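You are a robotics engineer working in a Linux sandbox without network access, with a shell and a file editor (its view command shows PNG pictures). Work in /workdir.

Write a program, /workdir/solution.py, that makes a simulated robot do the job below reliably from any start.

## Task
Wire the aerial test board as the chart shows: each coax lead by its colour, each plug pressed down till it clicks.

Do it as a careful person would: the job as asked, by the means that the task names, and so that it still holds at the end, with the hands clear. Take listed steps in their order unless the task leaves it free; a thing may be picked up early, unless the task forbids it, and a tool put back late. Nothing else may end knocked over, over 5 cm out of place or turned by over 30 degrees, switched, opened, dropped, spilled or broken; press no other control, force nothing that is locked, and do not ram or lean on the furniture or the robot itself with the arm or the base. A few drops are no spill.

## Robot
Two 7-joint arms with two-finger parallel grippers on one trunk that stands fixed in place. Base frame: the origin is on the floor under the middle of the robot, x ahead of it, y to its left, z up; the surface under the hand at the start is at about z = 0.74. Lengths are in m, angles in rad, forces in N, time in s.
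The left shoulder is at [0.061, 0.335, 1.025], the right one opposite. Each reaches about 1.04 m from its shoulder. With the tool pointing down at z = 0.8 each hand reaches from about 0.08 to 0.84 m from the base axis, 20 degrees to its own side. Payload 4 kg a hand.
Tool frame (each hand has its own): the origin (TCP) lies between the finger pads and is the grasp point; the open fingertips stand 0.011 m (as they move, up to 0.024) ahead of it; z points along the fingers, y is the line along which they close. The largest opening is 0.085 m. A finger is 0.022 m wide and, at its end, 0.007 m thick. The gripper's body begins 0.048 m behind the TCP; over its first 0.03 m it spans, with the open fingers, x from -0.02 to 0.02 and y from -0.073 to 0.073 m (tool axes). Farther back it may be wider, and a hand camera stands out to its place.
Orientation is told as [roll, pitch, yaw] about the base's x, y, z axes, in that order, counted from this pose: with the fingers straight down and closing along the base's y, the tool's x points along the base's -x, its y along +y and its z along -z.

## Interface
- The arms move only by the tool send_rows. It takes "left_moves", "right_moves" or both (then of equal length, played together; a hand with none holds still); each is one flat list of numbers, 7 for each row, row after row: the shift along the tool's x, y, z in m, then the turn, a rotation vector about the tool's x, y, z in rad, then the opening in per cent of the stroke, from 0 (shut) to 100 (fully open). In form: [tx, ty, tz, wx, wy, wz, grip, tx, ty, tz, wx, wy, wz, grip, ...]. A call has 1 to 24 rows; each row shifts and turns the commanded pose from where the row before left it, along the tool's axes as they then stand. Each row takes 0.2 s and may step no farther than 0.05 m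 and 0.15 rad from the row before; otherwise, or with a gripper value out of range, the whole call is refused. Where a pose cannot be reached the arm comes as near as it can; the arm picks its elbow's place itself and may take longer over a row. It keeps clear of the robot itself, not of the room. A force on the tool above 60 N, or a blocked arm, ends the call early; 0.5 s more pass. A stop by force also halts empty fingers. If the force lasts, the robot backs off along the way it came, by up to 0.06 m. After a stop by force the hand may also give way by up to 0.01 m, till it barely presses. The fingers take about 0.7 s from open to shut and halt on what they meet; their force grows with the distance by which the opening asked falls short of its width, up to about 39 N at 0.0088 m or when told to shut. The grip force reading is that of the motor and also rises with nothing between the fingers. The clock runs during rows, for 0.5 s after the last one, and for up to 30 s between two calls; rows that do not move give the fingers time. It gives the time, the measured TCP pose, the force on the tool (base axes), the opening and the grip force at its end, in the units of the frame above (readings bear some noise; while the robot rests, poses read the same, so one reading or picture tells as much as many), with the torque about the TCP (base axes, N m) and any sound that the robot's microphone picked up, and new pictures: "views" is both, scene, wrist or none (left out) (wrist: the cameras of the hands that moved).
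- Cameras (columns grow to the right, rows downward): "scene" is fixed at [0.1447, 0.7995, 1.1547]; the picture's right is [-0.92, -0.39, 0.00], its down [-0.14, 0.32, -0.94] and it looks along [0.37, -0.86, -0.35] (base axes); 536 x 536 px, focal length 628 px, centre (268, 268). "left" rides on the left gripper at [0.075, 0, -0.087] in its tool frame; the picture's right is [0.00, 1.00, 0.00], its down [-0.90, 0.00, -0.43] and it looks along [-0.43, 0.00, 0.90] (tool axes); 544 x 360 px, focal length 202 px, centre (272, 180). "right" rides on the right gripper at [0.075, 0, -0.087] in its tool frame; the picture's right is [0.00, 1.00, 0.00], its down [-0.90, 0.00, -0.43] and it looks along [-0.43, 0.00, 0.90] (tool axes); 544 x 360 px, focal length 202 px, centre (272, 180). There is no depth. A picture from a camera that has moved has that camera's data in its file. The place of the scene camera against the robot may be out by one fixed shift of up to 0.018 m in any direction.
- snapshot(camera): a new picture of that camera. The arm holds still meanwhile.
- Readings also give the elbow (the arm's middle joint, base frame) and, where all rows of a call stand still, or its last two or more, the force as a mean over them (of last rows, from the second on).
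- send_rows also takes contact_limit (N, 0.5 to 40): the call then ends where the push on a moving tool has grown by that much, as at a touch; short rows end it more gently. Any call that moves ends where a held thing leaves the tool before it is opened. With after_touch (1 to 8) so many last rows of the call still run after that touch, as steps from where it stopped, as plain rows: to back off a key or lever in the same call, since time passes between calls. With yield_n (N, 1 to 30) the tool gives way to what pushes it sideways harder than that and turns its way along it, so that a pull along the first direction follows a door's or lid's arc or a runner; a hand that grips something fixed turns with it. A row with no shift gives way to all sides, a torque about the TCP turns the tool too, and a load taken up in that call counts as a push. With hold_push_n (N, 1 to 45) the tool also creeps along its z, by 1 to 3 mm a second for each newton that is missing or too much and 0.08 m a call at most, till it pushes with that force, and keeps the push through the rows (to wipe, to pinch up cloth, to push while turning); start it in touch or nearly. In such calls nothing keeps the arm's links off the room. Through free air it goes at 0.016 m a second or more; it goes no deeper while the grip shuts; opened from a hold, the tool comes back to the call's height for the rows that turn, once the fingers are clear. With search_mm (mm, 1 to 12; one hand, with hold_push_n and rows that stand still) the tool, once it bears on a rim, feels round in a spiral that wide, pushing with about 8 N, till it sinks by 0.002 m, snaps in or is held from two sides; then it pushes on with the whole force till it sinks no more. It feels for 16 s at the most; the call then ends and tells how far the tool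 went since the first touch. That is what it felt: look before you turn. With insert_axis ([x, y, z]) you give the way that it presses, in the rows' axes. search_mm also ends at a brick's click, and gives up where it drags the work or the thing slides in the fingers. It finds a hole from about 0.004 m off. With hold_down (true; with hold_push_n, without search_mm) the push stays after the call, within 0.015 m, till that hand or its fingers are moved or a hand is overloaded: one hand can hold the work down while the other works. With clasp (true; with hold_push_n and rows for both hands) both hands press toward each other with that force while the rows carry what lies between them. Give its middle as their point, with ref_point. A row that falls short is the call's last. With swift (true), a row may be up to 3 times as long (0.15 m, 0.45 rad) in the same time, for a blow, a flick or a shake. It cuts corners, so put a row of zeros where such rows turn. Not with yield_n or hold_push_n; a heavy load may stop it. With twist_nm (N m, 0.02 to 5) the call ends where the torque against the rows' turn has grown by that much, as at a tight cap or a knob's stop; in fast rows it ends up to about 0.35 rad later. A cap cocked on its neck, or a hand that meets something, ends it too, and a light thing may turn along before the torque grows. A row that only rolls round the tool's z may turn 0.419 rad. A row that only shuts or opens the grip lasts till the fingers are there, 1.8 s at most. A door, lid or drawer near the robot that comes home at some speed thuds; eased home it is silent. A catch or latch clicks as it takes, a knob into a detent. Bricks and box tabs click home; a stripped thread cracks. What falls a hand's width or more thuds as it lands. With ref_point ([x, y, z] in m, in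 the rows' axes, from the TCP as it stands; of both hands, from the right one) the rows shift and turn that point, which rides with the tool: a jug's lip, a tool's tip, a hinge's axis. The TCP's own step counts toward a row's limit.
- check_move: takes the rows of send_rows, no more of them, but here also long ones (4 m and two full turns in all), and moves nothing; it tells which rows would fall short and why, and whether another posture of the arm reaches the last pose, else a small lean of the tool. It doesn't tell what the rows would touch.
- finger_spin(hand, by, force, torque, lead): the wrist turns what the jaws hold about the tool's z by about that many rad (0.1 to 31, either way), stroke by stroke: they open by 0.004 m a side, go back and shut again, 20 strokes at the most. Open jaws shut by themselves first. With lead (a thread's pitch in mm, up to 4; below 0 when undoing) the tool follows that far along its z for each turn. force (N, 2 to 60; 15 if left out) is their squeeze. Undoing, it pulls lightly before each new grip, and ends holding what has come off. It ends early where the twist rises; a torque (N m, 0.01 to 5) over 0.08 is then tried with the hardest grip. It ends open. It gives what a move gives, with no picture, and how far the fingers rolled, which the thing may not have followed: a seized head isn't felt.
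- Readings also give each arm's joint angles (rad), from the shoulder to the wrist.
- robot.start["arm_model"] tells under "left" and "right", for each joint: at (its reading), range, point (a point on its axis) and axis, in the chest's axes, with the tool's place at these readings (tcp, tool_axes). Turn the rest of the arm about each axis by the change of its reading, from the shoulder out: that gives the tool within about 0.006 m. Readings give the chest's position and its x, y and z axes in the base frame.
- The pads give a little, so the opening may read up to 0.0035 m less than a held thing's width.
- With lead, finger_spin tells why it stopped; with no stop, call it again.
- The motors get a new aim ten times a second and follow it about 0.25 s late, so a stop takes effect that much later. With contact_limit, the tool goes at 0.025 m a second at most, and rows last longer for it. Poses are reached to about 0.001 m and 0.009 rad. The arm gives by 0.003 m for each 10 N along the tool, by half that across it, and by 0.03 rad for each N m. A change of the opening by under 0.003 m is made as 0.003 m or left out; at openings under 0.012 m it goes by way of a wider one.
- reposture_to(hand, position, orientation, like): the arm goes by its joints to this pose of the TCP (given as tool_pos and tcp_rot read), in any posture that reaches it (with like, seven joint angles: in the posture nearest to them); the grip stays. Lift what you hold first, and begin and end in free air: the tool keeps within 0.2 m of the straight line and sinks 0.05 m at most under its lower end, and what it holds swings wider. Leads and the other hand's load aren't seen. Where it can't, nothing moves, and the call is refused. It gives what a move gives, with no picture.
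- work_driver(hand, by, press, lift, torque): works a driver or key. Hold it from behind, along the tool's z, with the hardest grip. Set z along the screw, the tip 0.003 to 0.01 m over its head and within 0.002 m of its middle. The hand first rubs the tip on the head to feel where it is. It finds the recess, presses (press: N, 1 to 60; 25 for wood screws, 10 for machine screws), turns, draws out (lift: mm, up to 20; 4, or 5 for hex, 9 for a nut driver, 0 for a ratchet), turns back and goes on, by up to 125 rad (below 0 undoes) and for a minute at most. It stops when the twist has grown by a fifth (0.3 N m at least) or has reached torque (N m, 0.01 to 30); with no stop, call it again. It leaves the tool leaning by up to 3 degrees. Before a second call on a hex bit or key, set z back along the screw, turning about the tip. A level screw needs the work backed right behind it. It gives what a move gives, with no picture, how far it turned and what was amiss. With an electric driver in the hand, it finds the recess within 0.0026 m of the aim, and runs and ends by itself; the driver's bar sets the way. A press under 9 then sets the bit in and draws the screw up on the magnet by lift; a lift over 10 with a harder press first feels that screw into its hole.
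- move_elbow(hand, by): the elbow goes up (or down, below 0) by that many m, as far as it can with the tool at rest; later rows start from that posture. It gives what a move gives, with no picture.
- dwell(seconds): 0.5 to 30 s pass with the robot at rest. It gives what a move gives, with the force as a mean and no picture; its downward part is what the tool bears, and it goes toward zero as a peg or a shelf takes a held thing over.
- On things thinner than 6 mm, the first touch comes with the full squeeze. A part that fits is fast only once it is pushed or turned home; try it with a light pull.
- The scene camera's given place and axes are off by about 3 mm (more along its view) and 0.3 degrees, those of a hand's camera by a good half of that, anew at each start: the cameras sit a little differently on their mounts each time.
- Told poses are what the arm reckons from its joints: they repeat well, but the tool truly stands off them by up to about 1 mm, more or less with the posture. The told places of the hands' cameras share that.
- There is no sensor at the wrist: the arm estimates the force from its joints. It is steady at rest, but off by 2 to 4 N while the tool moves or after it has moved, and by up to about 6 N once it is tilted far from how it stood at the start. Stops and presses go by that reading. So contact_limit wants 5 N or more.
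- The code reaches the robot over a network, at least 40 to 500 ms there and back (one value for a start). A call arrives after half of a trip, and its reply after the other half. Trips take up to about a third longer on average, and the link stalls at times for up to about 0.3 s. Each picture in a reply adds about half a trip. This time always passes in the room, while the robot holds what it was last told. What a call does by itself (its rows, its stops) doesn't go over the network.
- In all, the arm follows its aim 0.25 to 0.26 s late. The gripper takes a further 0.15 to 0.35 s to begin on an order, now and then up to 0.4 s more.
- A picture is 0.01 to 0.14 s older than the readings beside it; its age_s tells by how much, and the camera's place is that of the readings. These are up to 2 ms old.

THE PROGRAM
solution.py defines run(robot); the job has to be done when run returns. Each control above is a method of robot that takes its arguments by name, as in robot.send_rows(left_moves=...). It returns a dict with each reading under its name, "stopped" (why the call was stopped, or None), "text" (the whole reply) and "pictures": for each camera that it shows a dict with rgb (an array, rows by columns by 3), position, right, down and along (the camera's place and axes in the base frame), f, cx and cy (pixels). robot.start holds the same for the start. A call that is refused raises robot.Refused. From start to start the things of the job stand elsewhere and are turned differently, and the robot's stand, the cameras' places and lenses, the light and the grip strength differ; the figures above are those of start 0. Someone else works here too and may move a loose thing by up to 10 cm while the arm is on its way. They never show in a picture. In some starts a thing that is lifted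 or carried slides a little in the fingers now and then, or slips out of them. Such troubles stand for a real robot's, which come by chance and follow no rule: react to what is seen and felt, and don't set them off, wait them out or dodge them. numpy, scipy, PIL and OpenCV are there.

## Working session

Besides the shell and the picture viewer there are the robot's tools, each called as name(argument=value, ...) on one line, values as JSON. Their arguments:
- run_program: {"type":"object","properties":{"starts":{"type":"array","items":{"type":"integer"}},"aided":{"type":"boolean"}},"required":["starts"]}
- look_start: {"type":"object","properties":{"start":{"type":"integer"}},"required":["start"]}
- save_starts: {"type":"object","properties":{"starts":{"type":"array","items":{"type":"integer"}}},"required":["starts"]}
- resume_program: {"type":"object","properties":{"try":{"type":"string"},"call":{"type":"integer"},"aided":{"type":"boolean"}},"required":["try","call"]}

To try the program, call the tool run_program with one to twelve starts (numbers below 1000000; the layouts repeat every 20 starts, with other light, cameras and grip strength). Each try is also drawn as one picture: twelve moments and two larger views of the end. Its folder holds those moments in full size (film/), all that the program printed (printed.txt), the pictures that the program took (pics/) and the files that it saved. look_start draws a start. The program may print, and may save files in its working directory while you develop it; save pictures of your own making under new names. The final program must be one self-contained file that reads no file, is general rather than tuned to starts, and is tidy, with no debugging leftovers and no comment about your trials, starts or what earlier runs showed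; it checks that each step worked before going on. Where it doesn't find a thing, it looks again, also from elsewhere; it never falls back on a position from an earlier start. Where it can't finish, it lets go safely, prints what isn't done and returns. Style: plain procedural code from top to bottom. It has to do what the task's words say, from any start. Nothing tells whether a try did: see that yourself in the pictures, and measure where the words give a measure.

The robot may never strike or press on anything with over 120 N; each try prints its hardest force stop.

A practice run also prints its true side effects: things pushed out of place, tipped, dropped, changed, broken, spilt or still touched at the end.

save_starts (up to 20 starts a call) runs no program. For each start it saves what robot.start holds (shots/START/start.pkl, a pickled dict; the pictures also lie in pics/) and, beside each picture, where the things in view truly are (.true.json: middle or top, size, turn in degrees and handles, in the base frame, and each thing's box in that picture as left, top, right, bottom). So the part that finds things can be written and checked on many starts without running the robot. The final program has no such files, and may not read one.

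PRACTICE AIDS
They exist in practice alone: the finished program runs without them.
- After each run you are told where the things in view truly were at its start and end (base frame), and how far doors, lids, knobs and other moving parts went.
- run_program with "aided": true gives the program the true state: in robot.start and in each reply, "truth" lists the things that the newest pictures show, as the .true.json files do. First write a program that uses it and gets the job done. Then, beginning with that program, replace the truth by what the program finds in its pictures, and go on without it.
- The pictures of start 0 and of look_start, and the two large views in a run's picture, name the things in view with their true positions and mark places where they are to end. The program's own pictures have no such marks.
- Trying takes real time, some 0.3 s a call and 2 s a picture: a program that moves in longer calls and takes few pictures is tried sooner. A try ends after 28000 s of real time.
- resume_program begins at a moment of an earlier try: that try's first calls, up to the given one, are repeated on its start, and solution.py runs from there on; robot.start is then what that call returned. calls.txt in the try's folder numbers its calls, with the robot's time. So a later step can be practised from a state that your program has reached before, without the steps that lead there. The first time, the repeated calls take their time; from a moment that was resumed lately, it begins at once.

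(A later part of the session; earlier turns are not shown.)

```bash
cd /workdir && cat src/d_job.py
```

```text
# ---------------------------------------------------------------- finding the board, the chart and the plugs

def side_of(point):
    return "left" if point[1] > 0 else "right"


def find_board(job):
    """Find the board, then measure it and the cameras' mounts on its sockets."""
    views = [(hand, develop(job.robot.start["pictures"][hand])) for hand in HANDS]
    board, score = match_board([view for _, view in views])
    for eye in ((0.4, 0.05, 1.15), (0.4, -0.15, 1.15), (0.4, 0.25, 1.15)):
        if score < 0.55:
            hand = side_of(eye)
            views.append((hand, look(job, hand, np.array(eye))))
            board, score = match_board([views[-1][1]])
    if score < 0.55:
        raise RuntimeError("the board was not found")
    job.board, job.chart = board, np.r_[to_base(board, (0.2, 0, 0))[:2], board[2]]
    for hand in HANDS:
        for turn in (0, 1, -1, 0.5, -0.5):
            yaw = board[2] + 0.85 * turn
            views.append((hand, look(job, hand, to_base(board, (0.05, 0, 0.26)) - 0.03 * heading(yaw), 0, yaw)))
            if turn not in (0, 1):
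                job.board, mounts, counts = fit_board(board, views)
                if counts[hand] >= 18:
                    break
        if counts[hand] < 8:
            raise RuntimeError("the sockets were not found")
    job.mounts = mounts
    job.views = [remounted(view, mounts[hand]) for hand, view in views]


def read_chart(job):
    """Find where the chart stands and which sockets each lead joins."""
    middle = to_base(job.board, (0.25, 0, 0))
    for u, v, height in ((0.02, 0, 0.29), (0, -0.08, 0.33), (0, 0.08, 0.33), (0.05, 0, 0.26), (-0.06, 0, 0.3)):
        view = look(job, "right", to_base(job.board, (u, v, height)), -0.88, job.board[2])
        chart, score = match_chart([view], (*middle[:2], job.board[2]), (0.12, 0.25, 0.4))
        wiring = read_wiring(view, chart) if score > 0.5 else None
        if wiring:
            job.chart = chart
            job.wiring = wiring
            return
    raise RuntimeError("the chart could not be read")


def plug_spots(job, views, colour):
    """Places on the table where the views show something as thick as a plug in this colour, the newest first."""
    spots = []
    for view in views[::-1]:
        points = table_clutter(job, view, colour)
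        points = points[(points[:, 2] > 0.011) & (points[:, 2] < 0.03)]
        if len(points) > 12:
            spots.append(np.r_[np.median(points[:, :2], 0), TABLE])
    return spots


def survey(job, colour, tries):
    """Look for a lead's loose plugs, first where they are thought to be.  Returns them and what lies on the table there."""
    bench = [to_base(job.board, (u, v, 0)) for u, v in ((0, 0.35), (0, -0.33), (-0.08, 0), (0.1, 0), (0.15, 0.4), (0.15, -0.35),
                                                       (-0.15, 0.3), (-0.15, -0.3))]
    spots, visited = job.hints.get(colour, []) + plug_spots(job, job.views, colour)[:2] + bench, []
    while spots and len(visited) < tries:
        spot = spots.pop(0)
        if any(np.linalg.norm(spot - other) < 0.04 for other in visited):
            continue
        visited.append(spot)
        u, v, _ = from_base(job.board, spot)
        middle = to_base(job.board, (max(u - 0.035, -0.13), np.clip(v, RIGHT_WALL + 0.19, LEFT_EDGE - 0.1), 0.26))
        try:
            views = [look(job, side_of(middle), middle + aside * LEFT) for aside in (0.07, -0.07)]
        except RuntimeError:
            continue
        job.views = job.views[-9:] + views
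        plugs = find_plugs(job, views, colour)
        near = [plug for plug in plugs if np.linalg.norm((plug.middle - spot)[:2]) < 0.1]
        if near:
            return near, {other: table_clutter(job, views[1], other) for other in HUES}
        spots = [np.r_[plug.middle[:2], TABLE] for plug in plugs] + plug_spots(job, views, colour)[:1] + spots
    return [], {}


# ---------------------------------------------------------------- planning

def holding(lean, tip, dip, yaw):
    """The stance that puts a held plug's tip at a point, dipped by an angle and pointing against the yaw."""
    axis = plug_axis(yaw + np.pi, dip)
    corner = tip - GRIP_BACK * axis + GRIP_DEPTH * plug_axis(yaw + np.pi, dip + np.pi / 2)
    return np.r_[corner - tool_axes(0, lean - dip, yaw) @ FINGER_CORNER, lean - dip, yaw]


def grasp_yaws(plug):
    """The yaws at which the fingers can close on a plug."""
    yaws = [np.arctan2(-plug.axis[1], -plug.axis[0])]
    if -plug.axis[2] > np.sin(STEEP):
        yaws += [yaw for yaw in YAWS if abs(plug.axis @ heading(yaw + np.pi / 2)) < 0.3]
    return yaws


def grasp_stance(plug, lean, yaw, away=0.0):
    """The stance that grips a plug, or the one so far back on the way to it."""
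    dip = np.arctan2(-plug.axis[2], -plug.axis @ heading(yaw))
    tip = plug.middle + PLUG_MIDDLE * plug_axis(yaw + np.pi, dip) + away * plug_axis(yaw + np.pi, (dip - np.pi) / 2)
    return holding(lean, tip, dip, yaw)


def over_socket(job, name, lean, yaw, height):
    return holding(lean, socket_top(job, name) + height * UP, np.pi / 2, yaw)


def stance_cost(job, hand, stance, gap):
    """How tight a stance is for the hand and the arm; infinite where it cannot be taken."""
    body, fingers = carried(HAND_BALLS, *pose_of(stance)), carried(finger_balls(gap), *pose_of(stance))
    room = clearance(job, hand, body)
    if room < 0.003 or clearance(job, hand, fingers) < 0.0003:
        return np.inf
    costs = free_postures(job, hand, stance)[1]
    pressed = max(0, -cord_clearance(job, np.vstack([body, fingers])))
    return 2 * ramp(room, 0.025, 0.003) + 80 * pressed + costs.min(initial=np.inf) + ramp(len(costs), 16, 0)


def finger_room(plug, yaw, colour, clutter):
    """How far the table is free of leads beside the place where a plug is gripped."""
    room, grip = 1.0, plug.middle - (GRIP_BACK - PLUG_MIDDLE) * plug.axis
    for other, points in clutter.items():
        along, beside = np.abs((points - grip) @ heading(yaw)), np.abs((points - grip) @ heading(yaw + np.pi / 2))
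        room = beside[(along < 0.011) & (beside > (0.013 if other == colour else 0.008))].min(initial=room)
    return room if grip[2] < TABLE + 0.03 else 1.0


def seat_costs(job, hand, lean, name):
    """What it costs to come to a socket with each of the yaws."""
    seats = [over_socket(job, name, lean, yaw, -PIN_LENGTH - 0.002) for yaw in YAWS]
    return np.array([stance_cost(job, hand, seat, 0.03) + stance_cost(job, hand, drawn_back(seat, 0.06), 0.03) / 2 for seat in seats])


def drawn_back(stance, distance):
    return shifted(stance, -distance * pose_of(stance)[1][:, 2])


def cord_costs(bearings):
    """What it costs, by yaw and bearing, that the cord has to leave the socket past the hand."""
    return 3 * ramp(-np.cos(np.subtract.outer(YAWS, bearings)), 0, 1)


def landing_costs(job, colour, first, second, clutter):
    """What it costs to set the second plug down at each of the bearings from the first socket, and to fetch it."""
    foot = np.r_[socket_top(job, first)[:2], TABLE]
    others = np.vstack([points[:, :2] for other, points in clutter.items() if other != colour] + [(9, 9)])
    standing = np.array([socket_top(job, name)[:2] for name in job.seated] + [(9, 9)])
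    later = SimpleNamespace(**{**vars(job), "seated": job.seated | {first}})
    seats = {(hand, lean): seat_costs(later, hand, lean, second) for hand in HANDS for lean in LEANS}
    costs = np.full(len(BEARINGS), np.inf)
    for index, bearing in enumerate(BEARINGS):
        way = foot + np.outer(np.linspace(0, LANDING_RADIUS, 26), heading(bearing))
        place = way[-9:]
        u, v, _ = from_base(job.board, place).T
        edge = min((u - FRONT_EDGE).min(), (LEFT_EDGE - v).min())
        plate = np.maximum(BOXES["plate"][0] - u, np.abs(v) - BOXES["plate"][3]).min()
        if edge < 0.035 or plate < 0 or clearance(job, "left", np.c_[place + 0.05 * UP, np.zeros(len(place))]) < 0.049:
            continue
        plug = SimpleNamespace(middle=foot + RESTING_RADIUS * heading(bearing) + 0.012 * UP, axis=plug_axis(bearing, 0.3))
        fetch = min(stance_cost(later, hand, grasp_stance(plug, lean, bearing + np.pi), 0.03)
                    + (seat + 0.5 * np.abs(wrap(YAWS - bearing - np.pi))).min() for (hand, lean), seat in seats.items())
        costs[index] = (fetch + 3 * ramp(edge, 0.09, 0.035) + 3 * ramp(plate, 0.06, 0)
                        + 2 * ramp(cdist(place[:, :2], others).min(), 0.05, 0) + ramp(cdist(way[:, :2], standing).min(), 0.04, 0))
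    return costs


def carry_corners(job, plan):
    """The way of a held plug from just over where it lay to just over its goal."""
    grasp = grasp_stance(plan.plug, plan.lean, plan.side)
    yaw = grasp[4] + wrap(plan.goal[4] - grasp[4])
    lifted, arrived = shifted(grasp, 0.04 * UP), shifted(np.r_[plan.goal[:4], yaw], 0.05 * UP)
    if plan.landing is not None:
        raised = np.r_[plan.plug.middle[:2], TABLE + HANG_HEIGHT + 0.07, plan.tilt, grasp[4]]
        hanging = np.r_[plan.landing - HANG_AHEAD * heading(yaw) + HANG_HEIGHT * UP, plan.tilt, yaw]
        inward = unit((arrived[:3] - plan.landing) * [1, 1, 0])
        low = np.r_[plan.landing + 0.11 * inward + 0.15 * UP, arrived[3] / 2, yaw]
        return [lifted, raised, shifted(hanging, 0.07 * UP), shifted(hanging, -0.03 * UP), low, arrived]
    anchor = socket_top(job, plan.anchor)
    start, end = (unit((stance[:3] - anchor) * [1, 1, 0]) for stance in (lifted, arrived))
    past = anchor + (0.13 if start @ end > 0 else 0.09) * unit(start + end)
    return [lifted, np.r_[past[:2], TABLE + 0.15, 0, (grasp[4] + yaw) / 2], arrived]


def socket_goals(job, colour, clutter, chance):
    """The ways to end a carry on a socket's rim: each a hand, its lean and stance and the other plug's place, with a cost."""
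    goals = []
    for socket, other in (job.wiring[colour], job.wiring[colour][::-1]):
        top = socket_top(job, socket)
        if socket in job.seated:
            continue
        if other in job.seated:
            toward = socket_top(job, other) - top
            cords, landings = cord_costs(np.arctan2(toward[1], toward[0])), [None] * len(YAWS)
        else:
            table = cord_costs(BEARINGS) + landing_costs(job, colour, socket, other, clutter) + [chance() for _ in BEARINGS]
            cords = table.min(1)
            landings = [np.r_[top[:2], TABLE] + LANDING_RADIUS * heading(bearing) for bearing in BEARINGS[table.argmin(1)]]
        goals += [dict(cost=cost, hand=hand, lean=lean, goal=over_socket(job, socket, lean, yaw, 0), socket=socket, anchor=other, landing=landing)
                  for hand in HANDS for lean in LEANS
                  for yaw, cost, landing in zip(YAWS, seat_costs(job, hand, lean, socket) + cords, landings) if np.isfinite(cost)]
    return goals


def table_goals(job, colour, clutter):
    """The ways to end a carry on the table, at places where a plug is easy to take."""
    others = np.vstack([points[:, :2] for other, points in clutter.items() if other != colour] + [(9, 9)])
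    side = np.sign(sum(SOCKETS[name][1] for name in job.wiring[colour]) + 0.1)
    goals = []
    for u in (-0.09, -0.04, 0.01):
        for v in (0.29, 0.37, 0.45, -0.29, -0.37, -0.45):
            tip = to_base(job.board, (u, v, PLUG_RADIUS))
            cost = (stance_cost(job, side_of(tip), holding(LEANS[0], tip, 0, 0), 0.03) + (v * side < 0)
                    + 2 * ramp(cdist([tip[:2] + (0.03, 0)], others).min(), 0.07, 0.02))
            goals += [dict(cost=cost + abs(lean - SLIGHT_LEANS[1]), hand=hand, lean=lean, goal=holding(lean, tip, 0, 0), socket=None,
                           landing=np.r_[(tip + 0.17 * AHEAD)[:2], TABLE])
                      for hand in HANDS for lean in np.r_[LEANS, SLIGHT_LEANS] if np.isfinite(cost)]
    return goals


def grasp_options(job, colour, plugs, clutter, hand, lean):
    """The ways for a hand to take one of the plugs: each a plug, the hand's yaw and its opening, with a cost."""
    options = []
    for plug in plugs:
        for yaw in grasp_yaws(plug):
            room = finger_room(plug, yaw, colour, clutter)
            gap = np.clip(2 * (room - 0.009), 0.023, 0.032)
            cost = (stance_cost(job, hand, grasp_stance(plug, lean, yaw), gap)
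                    + stance_cost(job, hand, grasp_stance(plug, lean, yaw, HOVER), gap) / 2 + 4 * ramp(room, 0.024, 0.014) + 5 * (1 - plug.score)
                    + 2 * abs(plug.axis[2]) + 5 * abs(plug.axis @ heading(yaw + np.pi / 2)))
            if np.isfinite(cost):
                options.append(dict(cost=cost, plug=plug, side=yaw, gap=gap))
    return options


def choose_plan(job, colour, plugs, goals, clutter, chance):
    """The cheapest pair of a grasp and a goal that an arm can carry through in one sweep, or None."""
    grasps = {key: grasp_options(job, colour, plugs, clutter, *key) for key in {(goal["hand"], goal["lean"]) for goal in goals}}
    plans = [SimpleNamespace(**{**grasp, **goal, "cost": grasp["cost"] + goal["cost"] + 0.5 * abs(wrap(goal["goal"][4] - grasp["side"])) + chance()})
             for goal in goals for grasp in grasps[goal["hand"], goal["lean"]]]
    for plan, tilt in product(sorted(plans, key=lambda plan: plan.cost)[:100], (0, -0.4)):
        plan.tilt = tilt
        corners = [grasp_stance(plan.plug, plan.lean, plan.side, away) for away in (HOVER, 0)] + carry_corners(job, plan)
        body = np.array([carried(HAND_BALLS, *pose_of(stance)) for stance in route(corners[2:])])
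        if clearance(job, plan.hand, body).min() < 0.015:
            continue
        postures = route_postures(job, plan.hand, route(corners + [shifted(corners[-1], -0.06 * UP)], 0.04), False)
        if postures is not None:
            plan.posture = postures[0]
            return plan
    return None


# ---------------------------------------------------------------- handling

def holds_plug(job, hand):
    return abs(job.reply[hand + "_finger_gap"] - 2 * PLUG_RADIUS) < 0.0015


def aimed_stance(job, hand):
    return np.r_[job.aims[hand][0], tool_angles(job.aims[hand][1])[1:]]


def let_go(job, hand, gap):
    """Open a little, draw back along the fingers and upward, then open wide."""
    set_fingers(job, hand, gap, 5)
    back = drawn_back(aimed_stance(job, hand), 0.045)
    move(job, hand, back, gap, step=0.015)
    move(job, hand, shifted(drawn_back(back, 0.04), 0.06 * UP), gap)
    set_fingers(job, hand, STROKE)


def sight_plug(job, colour, plan):
    """Measure the chosen plug again from close by, from both sides of it."""
    hover, views = grasp_stance(plan.plug, plan.lean, plan.side, HOVER), []
    for aside in (0.04, -0.04):
        stance = shifted(hover, aside * heading(plan.side + np.pi / 2))
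        if clearance(job, plan.hand, carried(np.vstack([HAND_BALLS, finger_balls(STROKE)]), *pose_of(stance))) < 0.008:
            stance = hover
        move(job, plan.hand, stance, STROKE)
        views.append(snapshot(job, plan.hand))
    job.views += views
    axis = plan.plug.axis
    plug = fit_plug(views, [lead_mask(view, colour) for view in views], plan.plug.middle,
                    [(np.arctan2(axis[1], axis[0]), -np.arcsin(axis[2]))])
    if not plug or plug.score < 0.6 or np.linalg.norm(plug.middle - plan.plug.middle) > 0.012 or plug.axis @ axis < 0.9:
        raise RuntimeError("the plug no longer lies where it was seen")
    plan.plug = plug
    if -plug.axis[2] < np.sin(STEEP):
        plan.side += wrap(grasp_yaws(plug)[0] - plan.side)


def pick_up(job, plan, source):
    """From over the plug, grip it and lift it a little: off the table, or out of the source socket."""
    hand, grasp = plan.hand, grasp_stance(plan.plug, plan.lean, plan.side)
    move(job, hand, grasp_stance(plan.plug, plan.lean, plan.side, HOVER - 0.01), plan.gap, still=2)
    move(job, hand, grasp_stance(plan.plug, plan.lean, plan.side, 0.02), plan.gap)
    if move(job, hand, grasp, plan.gap, contact_limit=10):
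        set_fingers(job, hand, 0, 6)
    if not holds_plug(job, hand):
        raise RuntimeError("the plug was not gripped cleanly")
    pops = job.pops
    move(job, hand, shifted(grasp, 0.04 * UP), 0, step=0.008)
    if source and (job.pops > pops or holds_plug(job, hand)):
        job.pops = pops
        job.seated.remove(source)
        job.raised.pop(source, None)
    if not holds_plug(job, hand):
        raise RuntimeError("the plug slipped out of the fingers")


def slide_in_hand(job, colour, plan):
    """How far the held plug has slid toward its tip."""
    view, (position, axes) = snapshot(job, plan.hand), measured_pose(job, plan.hand)
    upright = holding(plan.lean, np.zeros(3), np.pi / 2, 0)
    into_hand = axes @ pose_of(upright)[1].T
    shift, score = plug_shift(view, colour, position + into_hand @ (PLUG_MIDDLE * UP - upright[:3]), into_hand @ -UP)
    if score < 0.4 or not -0.005 < shift < 0.008:
        raise RuntimeError("the plug does not sit rightly in the fingers")
    return shift


def push_down(job, hand, depth, force):
    """Go straight down, slowly, till the push has grown by this force.  Returns the hand's height."""
    move(job, hand, shifted(aimed_stance(job, hand), -depth * UP), 0, step=0.0015, contact_limit=force)
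    job.aims[hand] = measured_pose(job, hand)
    return job.aims[hand][0][2]


def feel_for_hole(job, hand, width):
    """Feel round for the socket's hole in a spiral of this many mm.  Returns the hand's height."""
    down = -UP @ job.aims[hand][1]
    reply = job.robot.send_rows(**{hand + "_moves": [0] * 35}, hold_push_n=9, search_mm=width, insert_axis=down.tolist())
    take_note(job, hand, reply, None)
    job.aims[hand] = measured_pose(job, hand)
    return job.aims[hand][0][2]


def rock_in(job, hand):
    """Lean on a plug that has stuck askew and rock it round, so that it passes through the upright."""
    turns = np.linspace(0, 1, 17)
    way = [(0, 0, -depth) for depth in (0, 0.004, 0.008)]
    way += [0.0035 * np.sin(np.pi * turn) * heading(5 * np.pi * turn) - 0.012 * UP for turn in turns] + [(0, 0, -0.004)]
    rows = np.c_[np.diff(way, axis=0) @ job.aims[hand][1], np.zeros((len(way) - 1, 4))]
    take_note(job, hand, job.robot.send_rows(**{hand + "_moves": rows.ravel().tolist()}), None)
    job.aims[hand] = measured_pose(job, hand)


def press_home(job, colour, plan):
    """Put the held plug into its socket, by feel if need be, and push till it clicks."""
    hand, clicks = plan.hand, job.clicks
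    for width in (3, 5, 8):
        move(job, hand, shifted(plan.goal, 0.018 * UP), 0, step=0.015)
        rim = shifted(plan.goal, slide_in_hand(job, colour, plan) * UP)
        move(job, hand, shifted(rim, 0.005 * UP), 0, step=0.005, contact_limit=8)
        height = push_down(job, hand, 0.018, 8)
        if height > rim[2] - 0.0035:
            height = feel_for_hole(job, hand, width)
            move(job, hand, np.r_[(job.aims[hand][0][:2] + rim[:2]) / 2, height - 0.002, rim[3:]], 0)
        if height < rim[2] - 0.002:
            push_down(job, hand, 0.024, 25)
            if job.clicks == clicks:
                rock_in(job, hand)
        if job.clicks > clicks:
            job.seated.add(plan.socket)
            return
        move(job, hand, shifted(aimed_stance(job, hand), 0.02 * UP), 0, step=0.008)
    raise RuntimeError("the plug did not click")


def put_down(job, plan, corners):
    """Lay a held plug on the table again: a first plug on the landing place, a second where it lay."""
    here = aimed_stance(job, plan.hand)
    nearest = np.argmin([np.linalg.norm(corner[:3] - here[:3]) for corner in corners])
    here[4] = corners[nearest][4] + wrap(here[4] - corners[nearest][4])
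    way = corners[nearest::-1]
    if plan.landing is not None:
        way = [corners[nearest], corners[-2], holding(plan.lean, plan.landing + (0.04 + PLUG_RADIUS) * UP, 0, corners[-1][4])]
    follow(job, plan.hand, [here] + way)
    move(job, plan.hand, shifted(way[-1], -0.038 * UP), 0, contact_limit=8)


def carry_out(job, colour, plan, source=None):
    """Go to the planned plug, grip it, bring it to its goal and leave it there."""
    take_turn(job, plan.hand)
    travel(job, plan.hand, grasp_stance(plan.plug, plan.lean, plan.side, HOVER), plan.posture)
    if source is None:
        job.hints[colour] = [np.r_[plan.plug.middle[:2], TABLE]]
        sight_plug(job, colour, plan)
    corners = carry_corners(job, plan)
    try:
        pick_up(job, plan, source)
        follow(job, plan.hand, corners)
        if plan.landing is not None:
            job.hints[colour] = [np.r_[(0.75 * plan.landing + 0.25 * plan.goal[:3])[:2], TABLE]]
        if plan.socket:
            press_home(job, colour, plan)
        else:
            move(job, plan.hand, shifted(plan.goal, 0.002 * UP), 0, contact_limit=8)
    except RuntimeError:
        if holds_plug(job, plan.hand):
            put_down(job, plan, corners)
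        job.hints[colour] = [np.r_[job.aims[plan.hand][0][:2], TABLE]] + job.hints.get(colour, [])
        raise
    finally:
        let_go(job, plan.hand, plan.gap)


def seat_again(job, colour, name, clutter, chance):
    """Draw the plug out of a socket and seat it afresh; a loose second plug is set down anew on the way."""
    plug = SimpleNamespace(middle=seated_middle(job, name) + job.raised.get(name, 0) * UP, axis=-UP, score=1.0)
    without = SimpleNamespace(**{**vars(job), "seated": job.seated - {name}})
    plan = choose_plan(without, colour, [plug], socket_goals(without, colour, clutter, chance), clutter, chance)
    if plan is None:
        raise RuntimeError(f"no hand can take the plug in {name}")
    carry_out(job, colour, plan, name)


def advance_lead(job, colour, chance):
    """Seat one more plug of a lead, or else bring the lead into a better place for it."""
    anchors = [name for name in job.wiring[colour] if name in job.seated]
    for name in anchors:
        if name in job.raised:
            return seat_again(job, colour, name, {}, chance)
    plugs, clutter = survey(job, colour, 4 if anchors else 10)
    plan = plugs and choose_plan(job, colour, plugs, socket_goals(job, colour, clutter, chance), clutter, chance)
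    if not plan and anchors:
        return seat_again(job, colour, anchors[0], clutter, chance)
    if not plugs:
        raise RuntimeError("no loose plug was found")
    plan = plan or choose_plan(job, colour, plugs, table_goals(job, colour, clutter), clutter, chance)
    if not plan:
        raise RuntimeError("no hand can take a plug")
    carry_out(job, colour, plan)


def check_sockets(job):
    """Look at the seated plugs from the front, and note those that are gone or stand too high."""
    job.pops = 0
    views = []
    for u, v, height, pitch in ((-0.15, 0.13, 0.17, -0.3), (-0.15, -0.13, 0.17, -0.3), (-0.03, 0, 0.36, 0)):
        eye = to_base(job.board, (u, v, height))
        try:
            views.append(look(job, side_of(eye), eye, pitch, job.board[2]))
        except RuntimeError as trouble:
            print(f"checking the sockets: {trouble}")
    for colour, ends in job.wiring.items():
        for name in job.seated.intersection(ends):
            fits = [plug_shift(view, colour, seated_middle(job, name), -UP) for view in views]
            shifts = [shift for shift, score in fits[:2] if score > 0.6]
            if shifts and max(shifts) < -0.003:
                job.raised[name] = -max(shifts)
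            elif all(score < 0.45 for _, score in fits) and any(socket_pixel(view, socket_top(job, name)) is not None for view in views):
                job.seated.remove(name)


def unwired(job, colour):
    return [name for name in job.wiring[colour] if name not in job.seated or name in job.raised]


def wire_lead(job, colour, dice):
    for attempt in range(7):
        if job.pops:
            check_sockets(job)
        if not unwired(job, colour):
            return
        try:
            advance_lead(job, colour, lambda: 0.7 * max(0, attempt - 1) * dice.random())
        except RuntimeError as trouble:
            print(f"{colour} lead: {trouble}")


def lead_order(job):
    """From right to left, first the leads to the back row, then those that arch over them along the front row."""
    places = {colour: np.array([SOCKETS[name] for name in ends]) for colour, ends in job.wiring.items()}
    return sorted(places, key=lambda colour: (-places[colour][:, 0].max(), places[colour][:, 1].min()))


def wire_board(job):
    dice = np.random.default_rng(0)
    for _ in range(3):
        for colour in lead_order(job):
            wire_lead(job, colour, dice)
        check_sockets(job)
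        if not any(unwired(job, colour) for colour in job.wiring):
            return


def run(robot):
    job = SimpleNamespace(robot=robot, reply=robot.start, clicks=0, pops=0, seated=set(), raised={}, wiring={}, hints={}, views=[],
                          arms={hand: arm_model(robot.start, hand) for hand in HANDS},
                          mounts={hand: np.zeros(6) for hand in HANDS},
                          board=np.array([0.45, 0.0, 0.0]), chart=np.array([0.65, 0.0, 0.0]))
    job.aims = {hand: measured_pose(job, hand) for hand in HANDS}
    job.idle = {hand: arm_balls(job.arms[hand], joints(job, hand)[None])[0] for hand in HANDS}
    try:
        find_board(job)
        read_chart(job)
        wire_board(job)
        for hand in HANDS:
            rest(job, hand)
    except RuntimeError as trouble:
        print(f"stopped: {trouble}")
    missing = [f"{colour} to {name}" for colour in job.wiring for name in unwired(job, colour)]
    if missing or not job.wiring:
        print("not done:", ", ".join(missing) or "no lead is wired")
    else:
        print("done: all leads are wired as the chart shows, and every plug has clicked")
```

```bash
cd /workdir && cat src/b_see.py && cat dev.py x1.py sm.py build.sh ed.py ds.py off.py vw.py
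```

```text
# ---------------------------------------------------------------- pictures

def ramp(value, low, high):
    return np.clip((value - low) / (high - low), 0, 1)


def develop(picture):
    """A hand's picture, white-balanced and split into hue, saturation and brightness."""
    rgb = picture["rgb"].astype(np.float32) / 255
    height, width = rgb.shape[:2]
    clear = np.ones((height, width), np.uint8)
    outline = np.array(FINGER_OUTLINE, np.int32)
    cv2.fillPoly(clear, [outline], 0)
    cv2.fillPoly(clear, [outline * [-1, 1] + [width, 0]], 0)
    brightest, dullest = rgb.max(2), rgb.min(2)
    grey = (dullest > 0.78 * brightest) & (brightest > 0.25) & (brightest < 0.9) & (clear > 0)
    if grey.sum() > 2000:
        cast = np.median(rgb[grey] / rgb[grey].mean(1, keepdims=True), 0)
        rgb = rgb / cast.astype(np.float32)
    hue, saturation, brightness = cv2.split(cv2.cvtColor(cv2.GaussianBlur(rgb, (0, 0), 0.5), cv2.COLOR_RGB2HSV))
    axes = np.stack([picture["right"], picture["down"], picture["along"]], 1)
    return SimpleNamespace(hue=hue, saturation=saturation, brightness=brightness, grey=rgb.mean(2),
                           clear=clear.astype(np.float32), eye=np.array(picture["position"]), axes=axes,
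                           f=picture["f"], centre=np.array([picture["cx"], picture["cy"]]) - 0.5)


def remounted(view, mount):
    """The view with its camera shifted and turned by the six numbers of a mounting error."""
    place = {"eye": view.eye + view.axes @ mount[:3], "axes": view.axes @ Rotation.from_rotvec(mount[3:]).as_matrix()}
    return SimpleNamespace(**{**vars(view), **place})


def project(view, points):
    local = (points - view.eye) @ view.axes
    return view.centre + view.f * local[..., :2] / np.maximum(local[..., 2:], 1e-3)


def rays(view, pixels):
    flat = (pixels - view.centre) / view.f
    return unit(np.concatenate([flat, np.ones_like(flat[..., :1])], -1) @ view.axes.T)


def at_height(view, pixels, height):
    way = rays(view, pixels)
    return view.eye + way * (height - view.eye[2]) / np.minimum(way[..., 2:], -1e-3)


def sample(image, view, points):
    """The image's values where the points appear in it, and zero outside."""
    column, row = np.moveaxis(np.rint(np.clip(project(view, points), -1, 1e4)).astype(int), -1, 0)
    return np.pad(image, 1)[np.minimum(row + 1, image.shape[0] + 1), np.minimum(column + 1, image.shape[1] + 1)]


def lead_mask(view, colour):
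    """How surely each pixel has a lead's colour, from 0 to 1."""
    low, high = HUES[colour]
    hue = (view.hue + 30) % 360 - 30
    return (ramp(hue, low - 1.5, low + 1.5) * ramp(hue, high + 3, high - 3)
            * ramp(view.saturation, 0.15, 0.4) * ramp(view.brightness, 0.06, 0.12))


def surface_masks(view):
    """The pixels that may belong to each of the surfaces that the board and the chart are known by."""
    warm = (view.hue > 15) & (view.hue < 46)
    return {"orange": warm & (view.saturation > 0.6), "wood": warm & (view.saturation > 0.22) & (view.saturation < 0.7),
            "azure": (view.hue > 190) & (view.hue < 220) & (view.saturation > 0.3), "plain": view.saturation < 0.25}


def patch_points(patch, step):
    """A grid over a patch given as (colour, from, to, from, to, ...)."""
    first, second = (np.linspace(low, high, 2 + int((high - low) / step)) for low, high in (patch[1:3], patch[3:5]))
    return [grid.ravel() for grid in np.meshgrid(first, second)]


def match_stand(views, pattern, middle, reach):
    """The stand (x, y, yaw) within reach of the middle at which a pattern of (colour, points)
    agrees best with the views, and that agreement, 1 at the most."""
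    masks = [surface_masks(view) for view in views]
    best, steps = np.array(middle, float), np.array([0.012, 0.012, 0.09])
    for spans in (np.array(reach), steps * 2.01, steps * 0.67):
        xs, ys, yaws = (best[k] + steps[k] * np.arange(-(spans[k] // steps[k]), spans[k] // steps[k] + 1) for k in range(3))
        shifts = np.stack([grid.ravel() for grid in np.meshgrid(xs, ys, [0.0])], -1)
        scores = np.zeros((len(yaws), len(shifts)))
        for row, yaw in zip(scores, yaws):
            for colour, points in pattern:
                where = to_base((0, 0, yaw), points) + shifts[:, None]
                seen = sum(sample(view.clear, view, where).mean(1) for view in views)
                agree = sum(sample(view.clear * mask[colour], view, where).mean(1) for view, mask in zip(views, masks))
                row += np.log(agree / np.maximum(seen, 0.5) + 0.05) * (1 if colour in ("orange", "azure") else 0.4)
        row, column = np.unravel_index(scores.argmax(), scores.shape)
        best, steps = np.array([*shifts[column, :2], yaws[row]]), steps / 3
    weight = sum(1 if colour in ("orange", "azure") else 0.4 for colour, _ in pattern)
    return best, np.exp(scores.max() / weight) - 0.05


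def match_board(views):
    pattern = []
    for patch in BOARD_PATCHES:
        u, v = patch_points(patch, 0.025)
        pattern.append((patch[0], np.stack([u, v, np.full_like(u, patch[5])], -1)))
    return match_stand(views, pattern, (0.45, 0.0, 0.0), (0.2, 0.3, 0.4))


def match_chart(views, middle, reach):
    pattern = [(patch[0], on_sheet(*patch_points(patch, 0.02))) for patch in CHART_PATCHES]
    return match_stand(views, pattern, middle, reach)


def socket_pixel(view, top):
    """Where the dark disc in a bright ring that tops a socket appears, near the given point; or None."""
    step, half, slack = 0.00025, 26, 32
    line = np.arange(-half - slack, half + slack + 1) * step
    grid = top + np.stack(np.meshgrid(line, line, [0.0]), -1)[:, :, 0]
    if sample(view.clear, view, grid[slack:-slack, slack:-slack]).min() == 0:
        return None
    pixels = project(view, grid).astype(np.float32)
    radius = np.hypot(*np.meshgrid(line[slack:-slack], line[slack:-slack])).astype(np.float32)
    patch = cv2.remap(view.grey, pixels[..., 0], pixels[..., 1], cv2.INTER_CUBIC)
    fit = np.nan_to_num(cv2.matchTemplate(patch, ramp(radius, 0.0042, 0.0052), cv2.TM_CCOEFF_NORMED,
                                          mask=np.float32(radius < 0.0062)), posinf=0)
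    row, column = np.unravel_index(fit.argmax(), fit.shape)
    return pixels[row + half, column + half] if fit.max() > 0.8 else None


def fit_board(board, views):
    """Refine the board's stand and both cameras' mounting errors on the sockets in (hand, view) pairs.

    Returns the stand, the errors and how many sightings of each hand agree with them."""
    guess = np.r_[board, np.zeros(12)]
    for _ in range(2):
        sightings = []
        for hand, view in views:
            first = 3 + 6 * HANDS.index(hand)
            for place in SOCKETS.values():
                pixel = socket_pixel(remounted(view, guess[first:first + 6]), to_base(guess[:3], place))
                if pixel is not None:
                    sightings.append((first, view, place, pixel))

        def misses(x):
            gaps = [project(remounted(view, x[first:first + 6]), to_base(x[:3], place)) - pixel
                    for first, view, place, pixel in sightings]
            return np.concatenate(gaps + [0.4 * x[3:] / np.tile([0.002] * 3 + [0.003] * 3, 2)])

        guess = least_squares(misses, guess, loss="cauchy", f_scale=0.7, x_scale=0.001).x
    close = np.hypot(*misses(guess)[:-12].reshape(-1, 2).T) < 1.2
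    counts = [sum(ok and seen[0] == first for ok, seen in zip(close, sightings)) for first in (3, 9)]
    return guess[:3], dict(zip(HANDS, guess[3:].reshape(2, 6))), dict(zip(HANDS, counts))


def read_wiring(view, chart):
    """The two sockets that the chart marks in each colour, or None where it is not plain to read."""
    names, colours = list(SOCKETS), list(HUES) * 2
    u, v, _ = np.array(list(SOCKETS.values())).T
    dots = np.stack([0.094 + 0.83 * u, 1.08 * v], -1)
    disc = np.array([(0, 0), (1, 0), (-1, 0), (0, 1), (0, -1), (0.7, 0.7), (0.7, -0.7), (-0.7, 0.7), (-0.7, -0.7)]) * 0.003
    masks = [lead_mask(view, colour) * view.clear for colour in colours]
    best, wiring = 0.6, None
    slips = np.linspace(-0.008, 0.008, 9)
    for slip in np.stack(np.meshgrid(slips, slips, [0, -0.03, 0.03]), -1).reshape(-1, 3):
        points = to_base(chart + slip, on_sheet(*np.moveaxis(dots[:, None] + disc, -1, 0)))
        shares = np.array([sample(mask, view, points).mean(1) for mask in masks])
        rows, columns = linear_sum_assignment(-shares)
        if shares[rows, columns].min() > best:
            best = shares[rows, columns].min()
            wiring = {colour: sorted(names[columns[row]] for row in rows if colours[row] == colour) for colour in HUES}
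    return wiring


def plug_cover(middle, axis, eye, ways, blur, swell):
    """How far the coloured part of a plug, blurred and swollen by so much, covers each ray from the eye: 0 to 1."""
    offset = middle - eye
    cos = ways @ axis
    sin = np.sqrt(np.maximum(1 - cos ** 2, 1e-4))
    beside = np.abs(np.cross(ways, axis) @ offset) / sin
    back = PLUG_MIDDLE - ((ways @ offset) * cos - offset @ axis) / sin ** 2
    start, end, radius = np.array(PLUG_PARTS).T[..., None]
    bulge = np.abs(cos) * np.sqrt(np.maximum(radius ** 2 - beside ** 2, 0))
    outside = np.maximum(beside - radius, np.maximum(start - back, back - end) * sin - bulge)
    outside = np.maximum(outside[1:].min(0), np.where(cos < 0, -outside[0], -1))
    return 0.5 - 0.5 * np.tanh((outside - swell) / blur)


def plug_axis(yaw, dip):
    return np.cos(dip) * heading(yaw) - np.sin(dip) * UP


def resting_height(dip):
    """The height of a plug's middle when it touches the table."""
    return TABLE + max((PLUG_MIDDLE - end) * np.sin(dip) + part[2] * abs(np.cos(dip)) for part in PLUG_PARTS[:2] for end in part[:2])


def plug_window(view, mask, middle):
    """The rays near a plug's middle that the fingers leave clear, the mask's values there and a pixel's size."""
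    size = np.linalg.norm(middle - view.eye) / view.f
    span = np.arange(-int(0.045 / size), int(0.045 / size) + 1)
    pixels = np.stack(np.meshgrid(span, span), -1).reshape(-1, 2) + np.rint(project(view, middle)).astype(int)
    pixels = pixels[np.all((pixels >= 0) & (pixels < mask.shape[::-1]), 1)]
    ways = rays(view, pixels)
    keep = (np.linalg.norm(np.cross(ways, middle - view.eye), axis=1) < 0.03) & (view.clear[pixels[:, 1], pixels[:, 0]] > 0)
    return ways[keep], mask[pixels[keep, 1], pixels[keep, 0]], size


def overlap(cover, near, mask):
    """The share that a plug's cover and the mask near it have in common."""
    return (cover * mask).sum() / (np.maximum(cover, mask * np.minimum(1, 2 * near)).sum() + 1e-6)


def plug_shift(view, colour, middle, axis):
    """How far toward its tip a plug stands from where it is expected, and its score there."""
    ways, mask, size = plug_window(view, lead_mask(view, colour), middle)
    shifts = np.arange(-0.012, 0.0121, 0.0005)
    scores = [overlap(*(plug_cover(middle + shift * axis, axis, view.eye, ways, blur, 0.2 * size) for blur in (0.55 * size, 0.004)), mask)
              for shift in shifts]
    return shifts[np.argmax(scores)], max(scores)


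def fit_plug(views, masks, middle, starts):
    """Fit a plug to the masks near a point, trying each (yaw, dip) in starts.  Returns it, or None.

    The plug has a middle, an axis that points to its tip, and a score: its overlap with the masks."""
    windows = [(view.eye, *plug_window(view, mask, middle)) for view, mask in zip(views, masks)]
    if min(len(window[1]) for window in windows) < 50:
        return None

    def covers(x, blur):
        return [plug_cover(x[:3], plug_axis(*x[3:5]), eye, ways, max(blur, 0.55 * size), swell * size)
                for (eye, ways, _, size), swell in zip(windows, x[5:])]

    def misses(x, blur):
        sunk = max(0, resting_height(x[4]) - x[2])
        return np.concatenate([cover - window[2] for cover, window in zip(covers(x, blur), windows)]
                              + [[sunk * 10000], (x[5:] - 0.2) * (30 if blur else 3)])

    scale = [0.001] * 3 + [0.05] * 2 + [0.5] * len(views)
    rough = [least_squares(misses, np.r_[middle, start, [0.2] * len(views)], args=(0.002,), x_scale=scale, max_nfev=12)
             for start in starts]
    fine = [least_squares(misses, fit.x, args=(0,), x_scale=scale, max_nfev=15)
            for fit in sorted(rough, key=lambda fit: fit.cost)[:2]]
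    x = min(fine, key=lambda fit: fit.cost).x
    score = min(overlap(cover, near, window[2]) for cover, near, window in zip(covers(x, 0), covers(x, 0.004), windows))
    ends = x[:3] + np.outer([0.02, 0, -0.02], plug_axis(*x[3:5]))
    if min(sample(view.clear, view, ends).min() for view in views) == 0 or np.abs(x[5:]).max() > 1.5:
        return None
    if x[2] < TABLE + PLUG_RADIUS + 0.0015 and abs(x[4]) < 0.12:
        x[2], x[4] = TABLE + PLUG_RADIUS, 0
    return SimpleNamespace(middle=x[:3], axis=plug_axis(*x[3:5]), score=score)


def bench_mask(job, view, colour):
    """The lead's mask without the chart and without what lies beyond the bench."""
    mask = lead_mask(view, colour) * view.clear
    pixels = np.stack([columns, rows], -1)
    u, v, _ = from_base(job.board, at_height(view, pixels, TABLE + 0.02)).T
    away = (u < FRONT_EDGE - 0.08) | (u > BACK_WALL) | (v < RIGHT_WALL) | (v > LEFT_EDGE)
    for height in (0.03, 0.07, 0.11, 0.16, 0.22):
        x, y, z = from_base(job.chart, at_height(view, pixels, TABLE + height)).T
        away |= (x > z * np.tan(CHART_LEAN)) & (np.abs(y) < CHART_HALF_WIDTH - 0.015) & (view.eye[2] > TABLE + height)
    mask[rows[away], columns[away]] = 0
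    return mask


def thickness(mask):
    """Each pixel's distance from the edge of the mask, with glints filled in."""
    solid = cv2.morphologyEx(np.uint8(mask > 0.5), cv2.MORPH_CLOSE, np.ones((2, 2), np.uint8))
    return cv2.distanceTransform(solid, cv2.DIST_L2, 5)


def find_plugs(job, views, colour):
    """The loose plugs of a colour that both views show, the clearest first."""
    masks = [bench_mask(job, view, colour) for view in views]
    depths = [thickness(mask) for mask in masks]
    rows, columns = np.nonzero(depths[0] >= 2)
    pixels = np.stack([columns, rows], -1)
    points = np.concatenate([at_height(views[0], pixels, TABLE + height) for height in np.arange(PLUG_RADIUS, 0.1, 0.004)])
    radii = np.array([sample(depth, view, points) * ((points - view.eye) @ view.axes[:, 2]) / view.f
                      for view, depth in zip(views, depths)])
    likely = (radii.min(0) > 0.005) & (radii.max(0) < 0.0115)
    standing = [seated_middle(job, name) for name in job.seated & set(job.wiring[colour])]
    for middle in standing:
        likely &= np.linalg.norm(points - middle, axis=1) > 0.02
    points, merit = points[likely], (radii.min(0) - 0.03 * points[:, 2])[likely]
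    plugs = []
    for _ in range(8):
        if len(points) == 0:
            break
        near = np.linalg.norm(points - points[merit.argmax()], axis=1) < 0.016
        level = near & (np.abs(points[:, 2] - points[merit.argmax(), 2]) < 0.001)
        middle = points[level].mean(0)
        along = np.linalg.svd(points[level] - middle, full_matrices=False)[2][0]
        yaw = np.arctan2(along[1], along[0])
        plug = fit_plug(views, masks, middle, [(yaw + quarter * np.pi / 2, 0) for quarter in range(4)] + [(yaw, 0.8), (yaw + np.pi, 0.8)])
        if (plug and plug.score > 0.6 and all(np.linalg.norm(plug.middle - other.middle) > 0.012 for other in plugs)
                and all(np.linalg.norm(plug.middle - other) > 0.035 for other in standing)):
            plugs.append(plug)
            near |= np.linalg.norm(np.cross(unit(points - views[0].eye), plug.middle - views[0].eye), axis=1) < 0.012
        points, merit = points[~near], merit[~near]
    return sorted(plugs, key=lambda plug: -plug.score)[:2]


def table_clutter(job, view, colour):
    """Points of a lead that lie on the table, as rows of x, y and the lead's thickness there."""
    depth = thickness(bench_mask(job, view, colour))
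    rows, columns = np.nonzero(depth)
    pixels = np.stack([columns, rows], -1)
    keep = np.ones(len(rows), bool)
    for u0, u1, v0, v1, top in BOXES.values():
        for height in (0, top / 2, top):
            u, v, _ = from_base(job.board, at_height(view, pixels, TABLE + height)).T
            keep &= (u < u0 - 0.003) | (u > u1 + 0.003) | (v < v0 - 0.003) | (v > v1 + 0.003)
    points = at_height(view, pixels, TABLE + 0.005)
    widest = cv2.dilate(depth, np.ones((9, 9), np.uint8))[rows, columns]
    points[:, 2] = 2 * widest * ((points - view.eye) @ view.axes[:, 2]) / view.f
    return points[keep]




# ================================================================ DEV HOOKS
import time as _time, pickle as _pickle, traceback as _tb
np.set_printoptions(precision=4, suppress=True, linewidth=200)
_LOG = open('log.txt', 'w')
_S = SimpleNamespace(t=0, n=0, pic=0, job=None, plan=None, truth=[], t0=_time.time(), colour=None)
WATCH = False
def log(*a): print(f'[{_S.t:6.1f} #{_S.n}]', *a, file=_LOG, flush=True)
def _tp(colour):
    return [(np.array(t['centre']), t['yaw'] - 90, 90 - t['tilt']) for t in _S.truth if t['name'] == colour + ' coax plug']
def _fmt(p): return f'{p.middle} yaw {np.degrees(np.arctan2(p.axis[1], p.axis[0])):.0f} dip {-np.degrees(np.arcsin(p.axis[2])):.0f} score {p.score:.2f}'
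def _err(p, colour):
    T = _tp(colour)
    if not T: return ''
    c, y, d = min(T, key=lambda t: np.linalg.norm(t[0] - p.middle))
    return f' ERR {np.round((p.middle - c) * 1000, 1)} dyaw {np.degrees(wrap(np.arctan2(p.axis[1], p.axis[0]) - np.radians(y))):.0f} truedip {d}'
class _Proxy:
    def __init__(s, robot): s._r = robot; s.start = robot.start; s.Refused = robot.Refused
    def __getattr__(s, name):
        def call(**k):
            try: r = getattr(s._r, name)(**k)
            except s.Refused as e: log('REFUSED', name, e); raise
            _S.n += 1; _S.t = r.get('time_s', _S.t)
            if r.get('pictures'):
                _S.truth = r.get('truth', []); _S.pic += 1
            extra = [l for l in r['text'].split('\n') if l and not l.startswith(('left_', 'right_', 'chest', 'time_s')) and 'joints allow' not in l]
            h = k.get('hand') or ('left' if 'left_moves' in k else 'right')
            if name == 'snapshot': log('   snap', k['camera'], 'pic', _S.pic, [l for l in extra if 'heard' in l])
            else:
                dq = np.abs(np.array(r[h + '_joint angles']) - k['like']).max() if 'like' in k else 0
                log('  ', name[:4], h[0], r[h + '_tool_pos'], np.degrees(r[h + '_tcp_rot']).round(), 'F', r[h + '_ft_force'], 'gap', r[h + '_finger_gap'], f'dq{dq:.2f}' if dq > .2 else '', ' | '.join(extra)[:400], 'Q', np.round(r[h + '_joint angles'], 2))
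            return r
        return call
def _wrapf(name, before=None, after=None):
    f = globals()[name]
    def g(*a, **k):
        if before: before(*a, **k)
        r = f(*a, **k)
        if after: after(r, *a, **k)
        return r
    globals()[name] = g
def _inhand(job, hand, cam):
    cam and listen(job, job.robot.snapshot(camera=cam)); p, R = measured_pose(job, hand); plan = _S.plan
    st = grasp_stance(plan.plug, plan.lean, plan.side); want = (plan.plug.middle - st[:3]) @ pose_of(st)[1]
    for c, y, d in _tp(_S.colour):
        if np.linalg.norm(c - p) < 0.04: log('INHAND off', np.round(((c - p) @ R - want) * 1000, 1), 'dip', d, 'want %.0f' % np.degrees(plan.lean - tool_angles(R)[1]))
        else: log('OTHER', c, 'rel', (c - p) @ turned(UP, tool_angles(R)[2]), 'yaw', y, 'dip', d)
def _a_board(r, job): _S.job = job; log('BOARD', job.board, job.mounts)
_wrapf('find_board', after=_a_board)
_wrapf('fit_board', after=lambda r, *a: log('fit_board', r[0], r[2]))
_wrapf('match_chart', after=lambda r, *a: log('match_chart', r, [t for t in _S.truth if 'chart' in t['name']]))
_wrapf('find_plugs', after=lambda r, job, v, c: [log('FOUND', c, _fmt(p) + _err(p, c)) for p in r] or log('FOUND none', c, _tp(c)))
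def _b_seat(job, colour, *a):
    _S.colour = colour; _pickle.dump(({k: v[-4:] if k == 'views' else v for k, v in vars(job).items() if k != 'robot'}, _S.n), open(f'state_{_S.n}.pkl', 'wb')); log('=== SEAT', colour, 'real %.0f' % (_time.time() - _S.t0))
_wrapf('advance_lead', before=_b_seat)
def _a_plan(p, job, *a):
    _S.plan = p
    if not p: return log('PLAN NONE')
    log('PLAN', p.hand, p.socket, 'tilt', p.tilt, 'cost %.1f lean %.0f gyaw %.0f yaw %.0f gap %.3f' % (p.cost, *np.degrees([p.lean, p.side, p.goal[4]]), p.gap), 'land', p.landing if p.landing is None else p.landing[:2], 'plug', p.plug.middle)
_wrapf('choose_plan', after=_a_plan)
_wrapf('seat_again', before=lambda job, c, n, *a: log('AGAIN', c, n))
_wrapf('sight_plug', after=lambda r, job, c, plan: log('SIGHT', _fmt(plan.plug) + _err(plan.plug, c)))
def _a_pick(r, job, plan, src):
    if WATCH: _inhand(job, plan.hand, plan.hand)
_wrapf('pick_up', after=_a_pick)
def _a_swing(r, job, hand, *a):
    if WATCH > 1 and holds_plug(job, hand): _inhand(job, hand, 'scene')
_wrapf('swing', after=_a_swing)
def _a_slide(r, job, c, plan): log('SLIDE %.1f' % (r * 1000)); _inhand(job, plan.hand, None)
_wrapf('slide_in_hand', after=_a_slide)
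_wrapf('plug_shift', after=lambda r, v, c, m, a: log('shift', c, m, np.round(r, 4)))
for _n in ('feel_for_hole', 'rock_in'): _wrapf(_n, before=lambda *a, n=_n: log(n.upper(), a[2:]))
_wrapf('press_home', after=lambda r, job, c, plan: log('PRESSED off', np.round((measured_pose(job, plan.hand)[0] - plan.goal[:3]) * 1000 + [0, 0, 10], 1)))
_wrapf('check_sockets', after=lambda r, job: log('CHECKED', len(job.seated), job.raised))
_print = print
def print(*a, **k):
    if not k: log('PRINT', *a)
    _print(*a, **k)
_run = run
RESUME = None
def _resume(robot):
    state, _S.n = _pickle.load(open(RESUME, 'rb')); job = SimpleNamespace(robot=robot, **state); _S.job = job
    job.raised = getattr(job, 'raised', {}); wire_board(job); [rest(job, h) for h in HANDS]; print('left', [unwired(job, c) for c in job.wiring])
def run(robot):
    try: (_resume if RESUME else _run)(_Proxy(robot))
    except Exception: log(_tb.format_exc()); raise
    finally: log('END real %.0f' % (_time.time() - _S.t0))
WATCH = 1
_sv=survey
def survey(job,colour,tries):
    r=_sv(job,colour,tries)
    if not r[0]:
        _S.miss=getattr(_S,'miss',0)+1
        if _S.miss>3: raise SystemExit
    return r
import sys,re,glob
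# summary of logs: sm.py [-v] run...
V='-v' in sys.argv
for a in [x for x in sys.argv[1:] if x!='-v']:
  for f in sorted(glob.glob(f'runs/{a}*/log.txt')):
    print('#####',f)
    for l in open(f):
        l=l.rstrip()
        m=re.search(r'INHAND off \[(.*?)\] dip (-?\d+) want (-?\d+)',l)
        if m:
            o=[float(x) for x in m[1].split()]
            if max(map(abs,o))>2.5 or abs(int(m[2])-int(m[3]))>5: print(l)
            continue
        if re.search(r'PRINT|AGAIN|NONE|ROCK|CHECKED|REFUSED|Error|END|pop|thud|dq\d',l) or (V and re.search('PLAN|SIGHT|PRESSED|FEEL|SLIDE|FOUND',l)):
            l=re.sub(r'array|\s+(?=\s)|Q \[.*','',l); print(l[:210])
#!/bin/bash
# build.sh [dev files...] -> solution.py
cd /workdir; cat src/a_head.py src/b_see.py src/c_arm.py src/d_job.py > core.py; cat core.py "$@" > solution.py; python3 -c "import ast;ast.parse(open('/workdir/solution.py').read())"
def sub(f,a,b):
    s=open(f).read(); assert s.count(a)==1,(f,a,s.count(a)); open(f,'w').write(s.replace(a,b))
def cut(f,a,b,new):
    s=open(f).read(); i,j=s.index(a),(s.index(b) if b else len(s)); assert i<j; open(f,'w').write(s[:i]+new+s[j:])
A,B,C,D=('src/'+x for x in('a_head.py','b_see.py','c_arm.py','d_job.py'))
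from off import *
import re,os
from t_f3 import mounts
def pics(run):
    return [f for f in sorted(glob.glob(run+'/pics/*.png')) if not os.path.basename(f).startswith('000')]
def sights(run,key='SIGHT'):
    """(colour, files, true middle, true dip, est middle, yaw, dip)"""
    P=pics(run);out=[];last=[];colour=None
    for l in open(run+'/log.txt'):
        m=re.search(r'=== SEAT (\w+)',l)
        if m: colour=m[1]
        m=re.search(r'snap (left|right) pic (\d+)',l)
        if m: last=last[-1:]+[P[int(m[2])-1]]
        m=re.search(key+r' .*?\[(.*?)\] yaw (\S+) dip (\S+) score (\S+) ERR \[(.*?)\] dyaw \S+ truedip (\S+)',l)
        if m:
            e=np.array(m[1].split(),float);out.append((colour,list(last),e-np.array(m[5].split(),float)/1000,float(m[6]),e,float(m[2]),float(m[3])))
    return out
from core import *
import core,json,pickle,time,sys,glob
np.set_printoptions(precision=4,suppress=True,linewidth=170)
W={'red': ['amplifier OUT', 'splitter IN'], 'yellow': ['earth block IN', 'source OUT'], 'green': ['amplifier IN', 'earth block OUT'], 'blue': ['splitter OUT 1','meter A'], 'purple': ['splitter OUT 2','meter B']}
def pic(f):
    j=json.load(open(f[:-4]+'.json'));return j,cv2.imread(f)[...,::-1]
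def view(f,mounts=None):
    j,rgb=pic(f);v=develop({**j,'rgb':rgb})
    return remounted(v,mounts[f[:-4].split('_')[-1]]) if mounts else v
def fmt(p): return f'{p.middle} yaw {np.degrees(np.arctan2(p.axis[1], p.axis[0])):.0f} dip {-np.degrees(np.arcsin(p.axis[2])):.0f} score {p.score:.2f}'
import sys,pickle,cv2,numpy as np
# usage: vw.py scale cols file[:x0,y0,x1,y1] ...
sc=float(sys.argv[1]); cols=int(sys.argv[2]); ims=[]
for a in sys.argv[3:]:
    f,*c=a.split(':')
    im=pickle.load(open(f,'rb'))['pic']['rgb'][...,::-1] if f.endswith('pkl') else cv2.imread(f)
    if c:
        x0,y0,x1,y1=map(int,c[0].split(',')); im=im[y0:y1,x0:x1]
    im=cv2.resize(im,None,fx=sc,fy=sc,interpolation=cv2.INTER_CUBIC if sc>1 else cv2.INTER_AREA)
    cv2.putText(im,f.split('/')[-1][:-4],(3,14),0,0.5,(0,255,255),1)
    ims.append(im)
H=max(i.shape[0] for i in ims);W=max(i.shape[1] for i in ims)
ims=[np.pad(i,((0,H-i.shape[0]),(0,W-i.shape[1]),(0,0))) for i in ims]
while len(ims)%cols: ims.append(ims[0]*0)
cv2.imwrite('/workdir/v/v.png',np.vstack([np.hstack(ims[i:i+cols]) for i in range(0,len(ims),cols)]))
```

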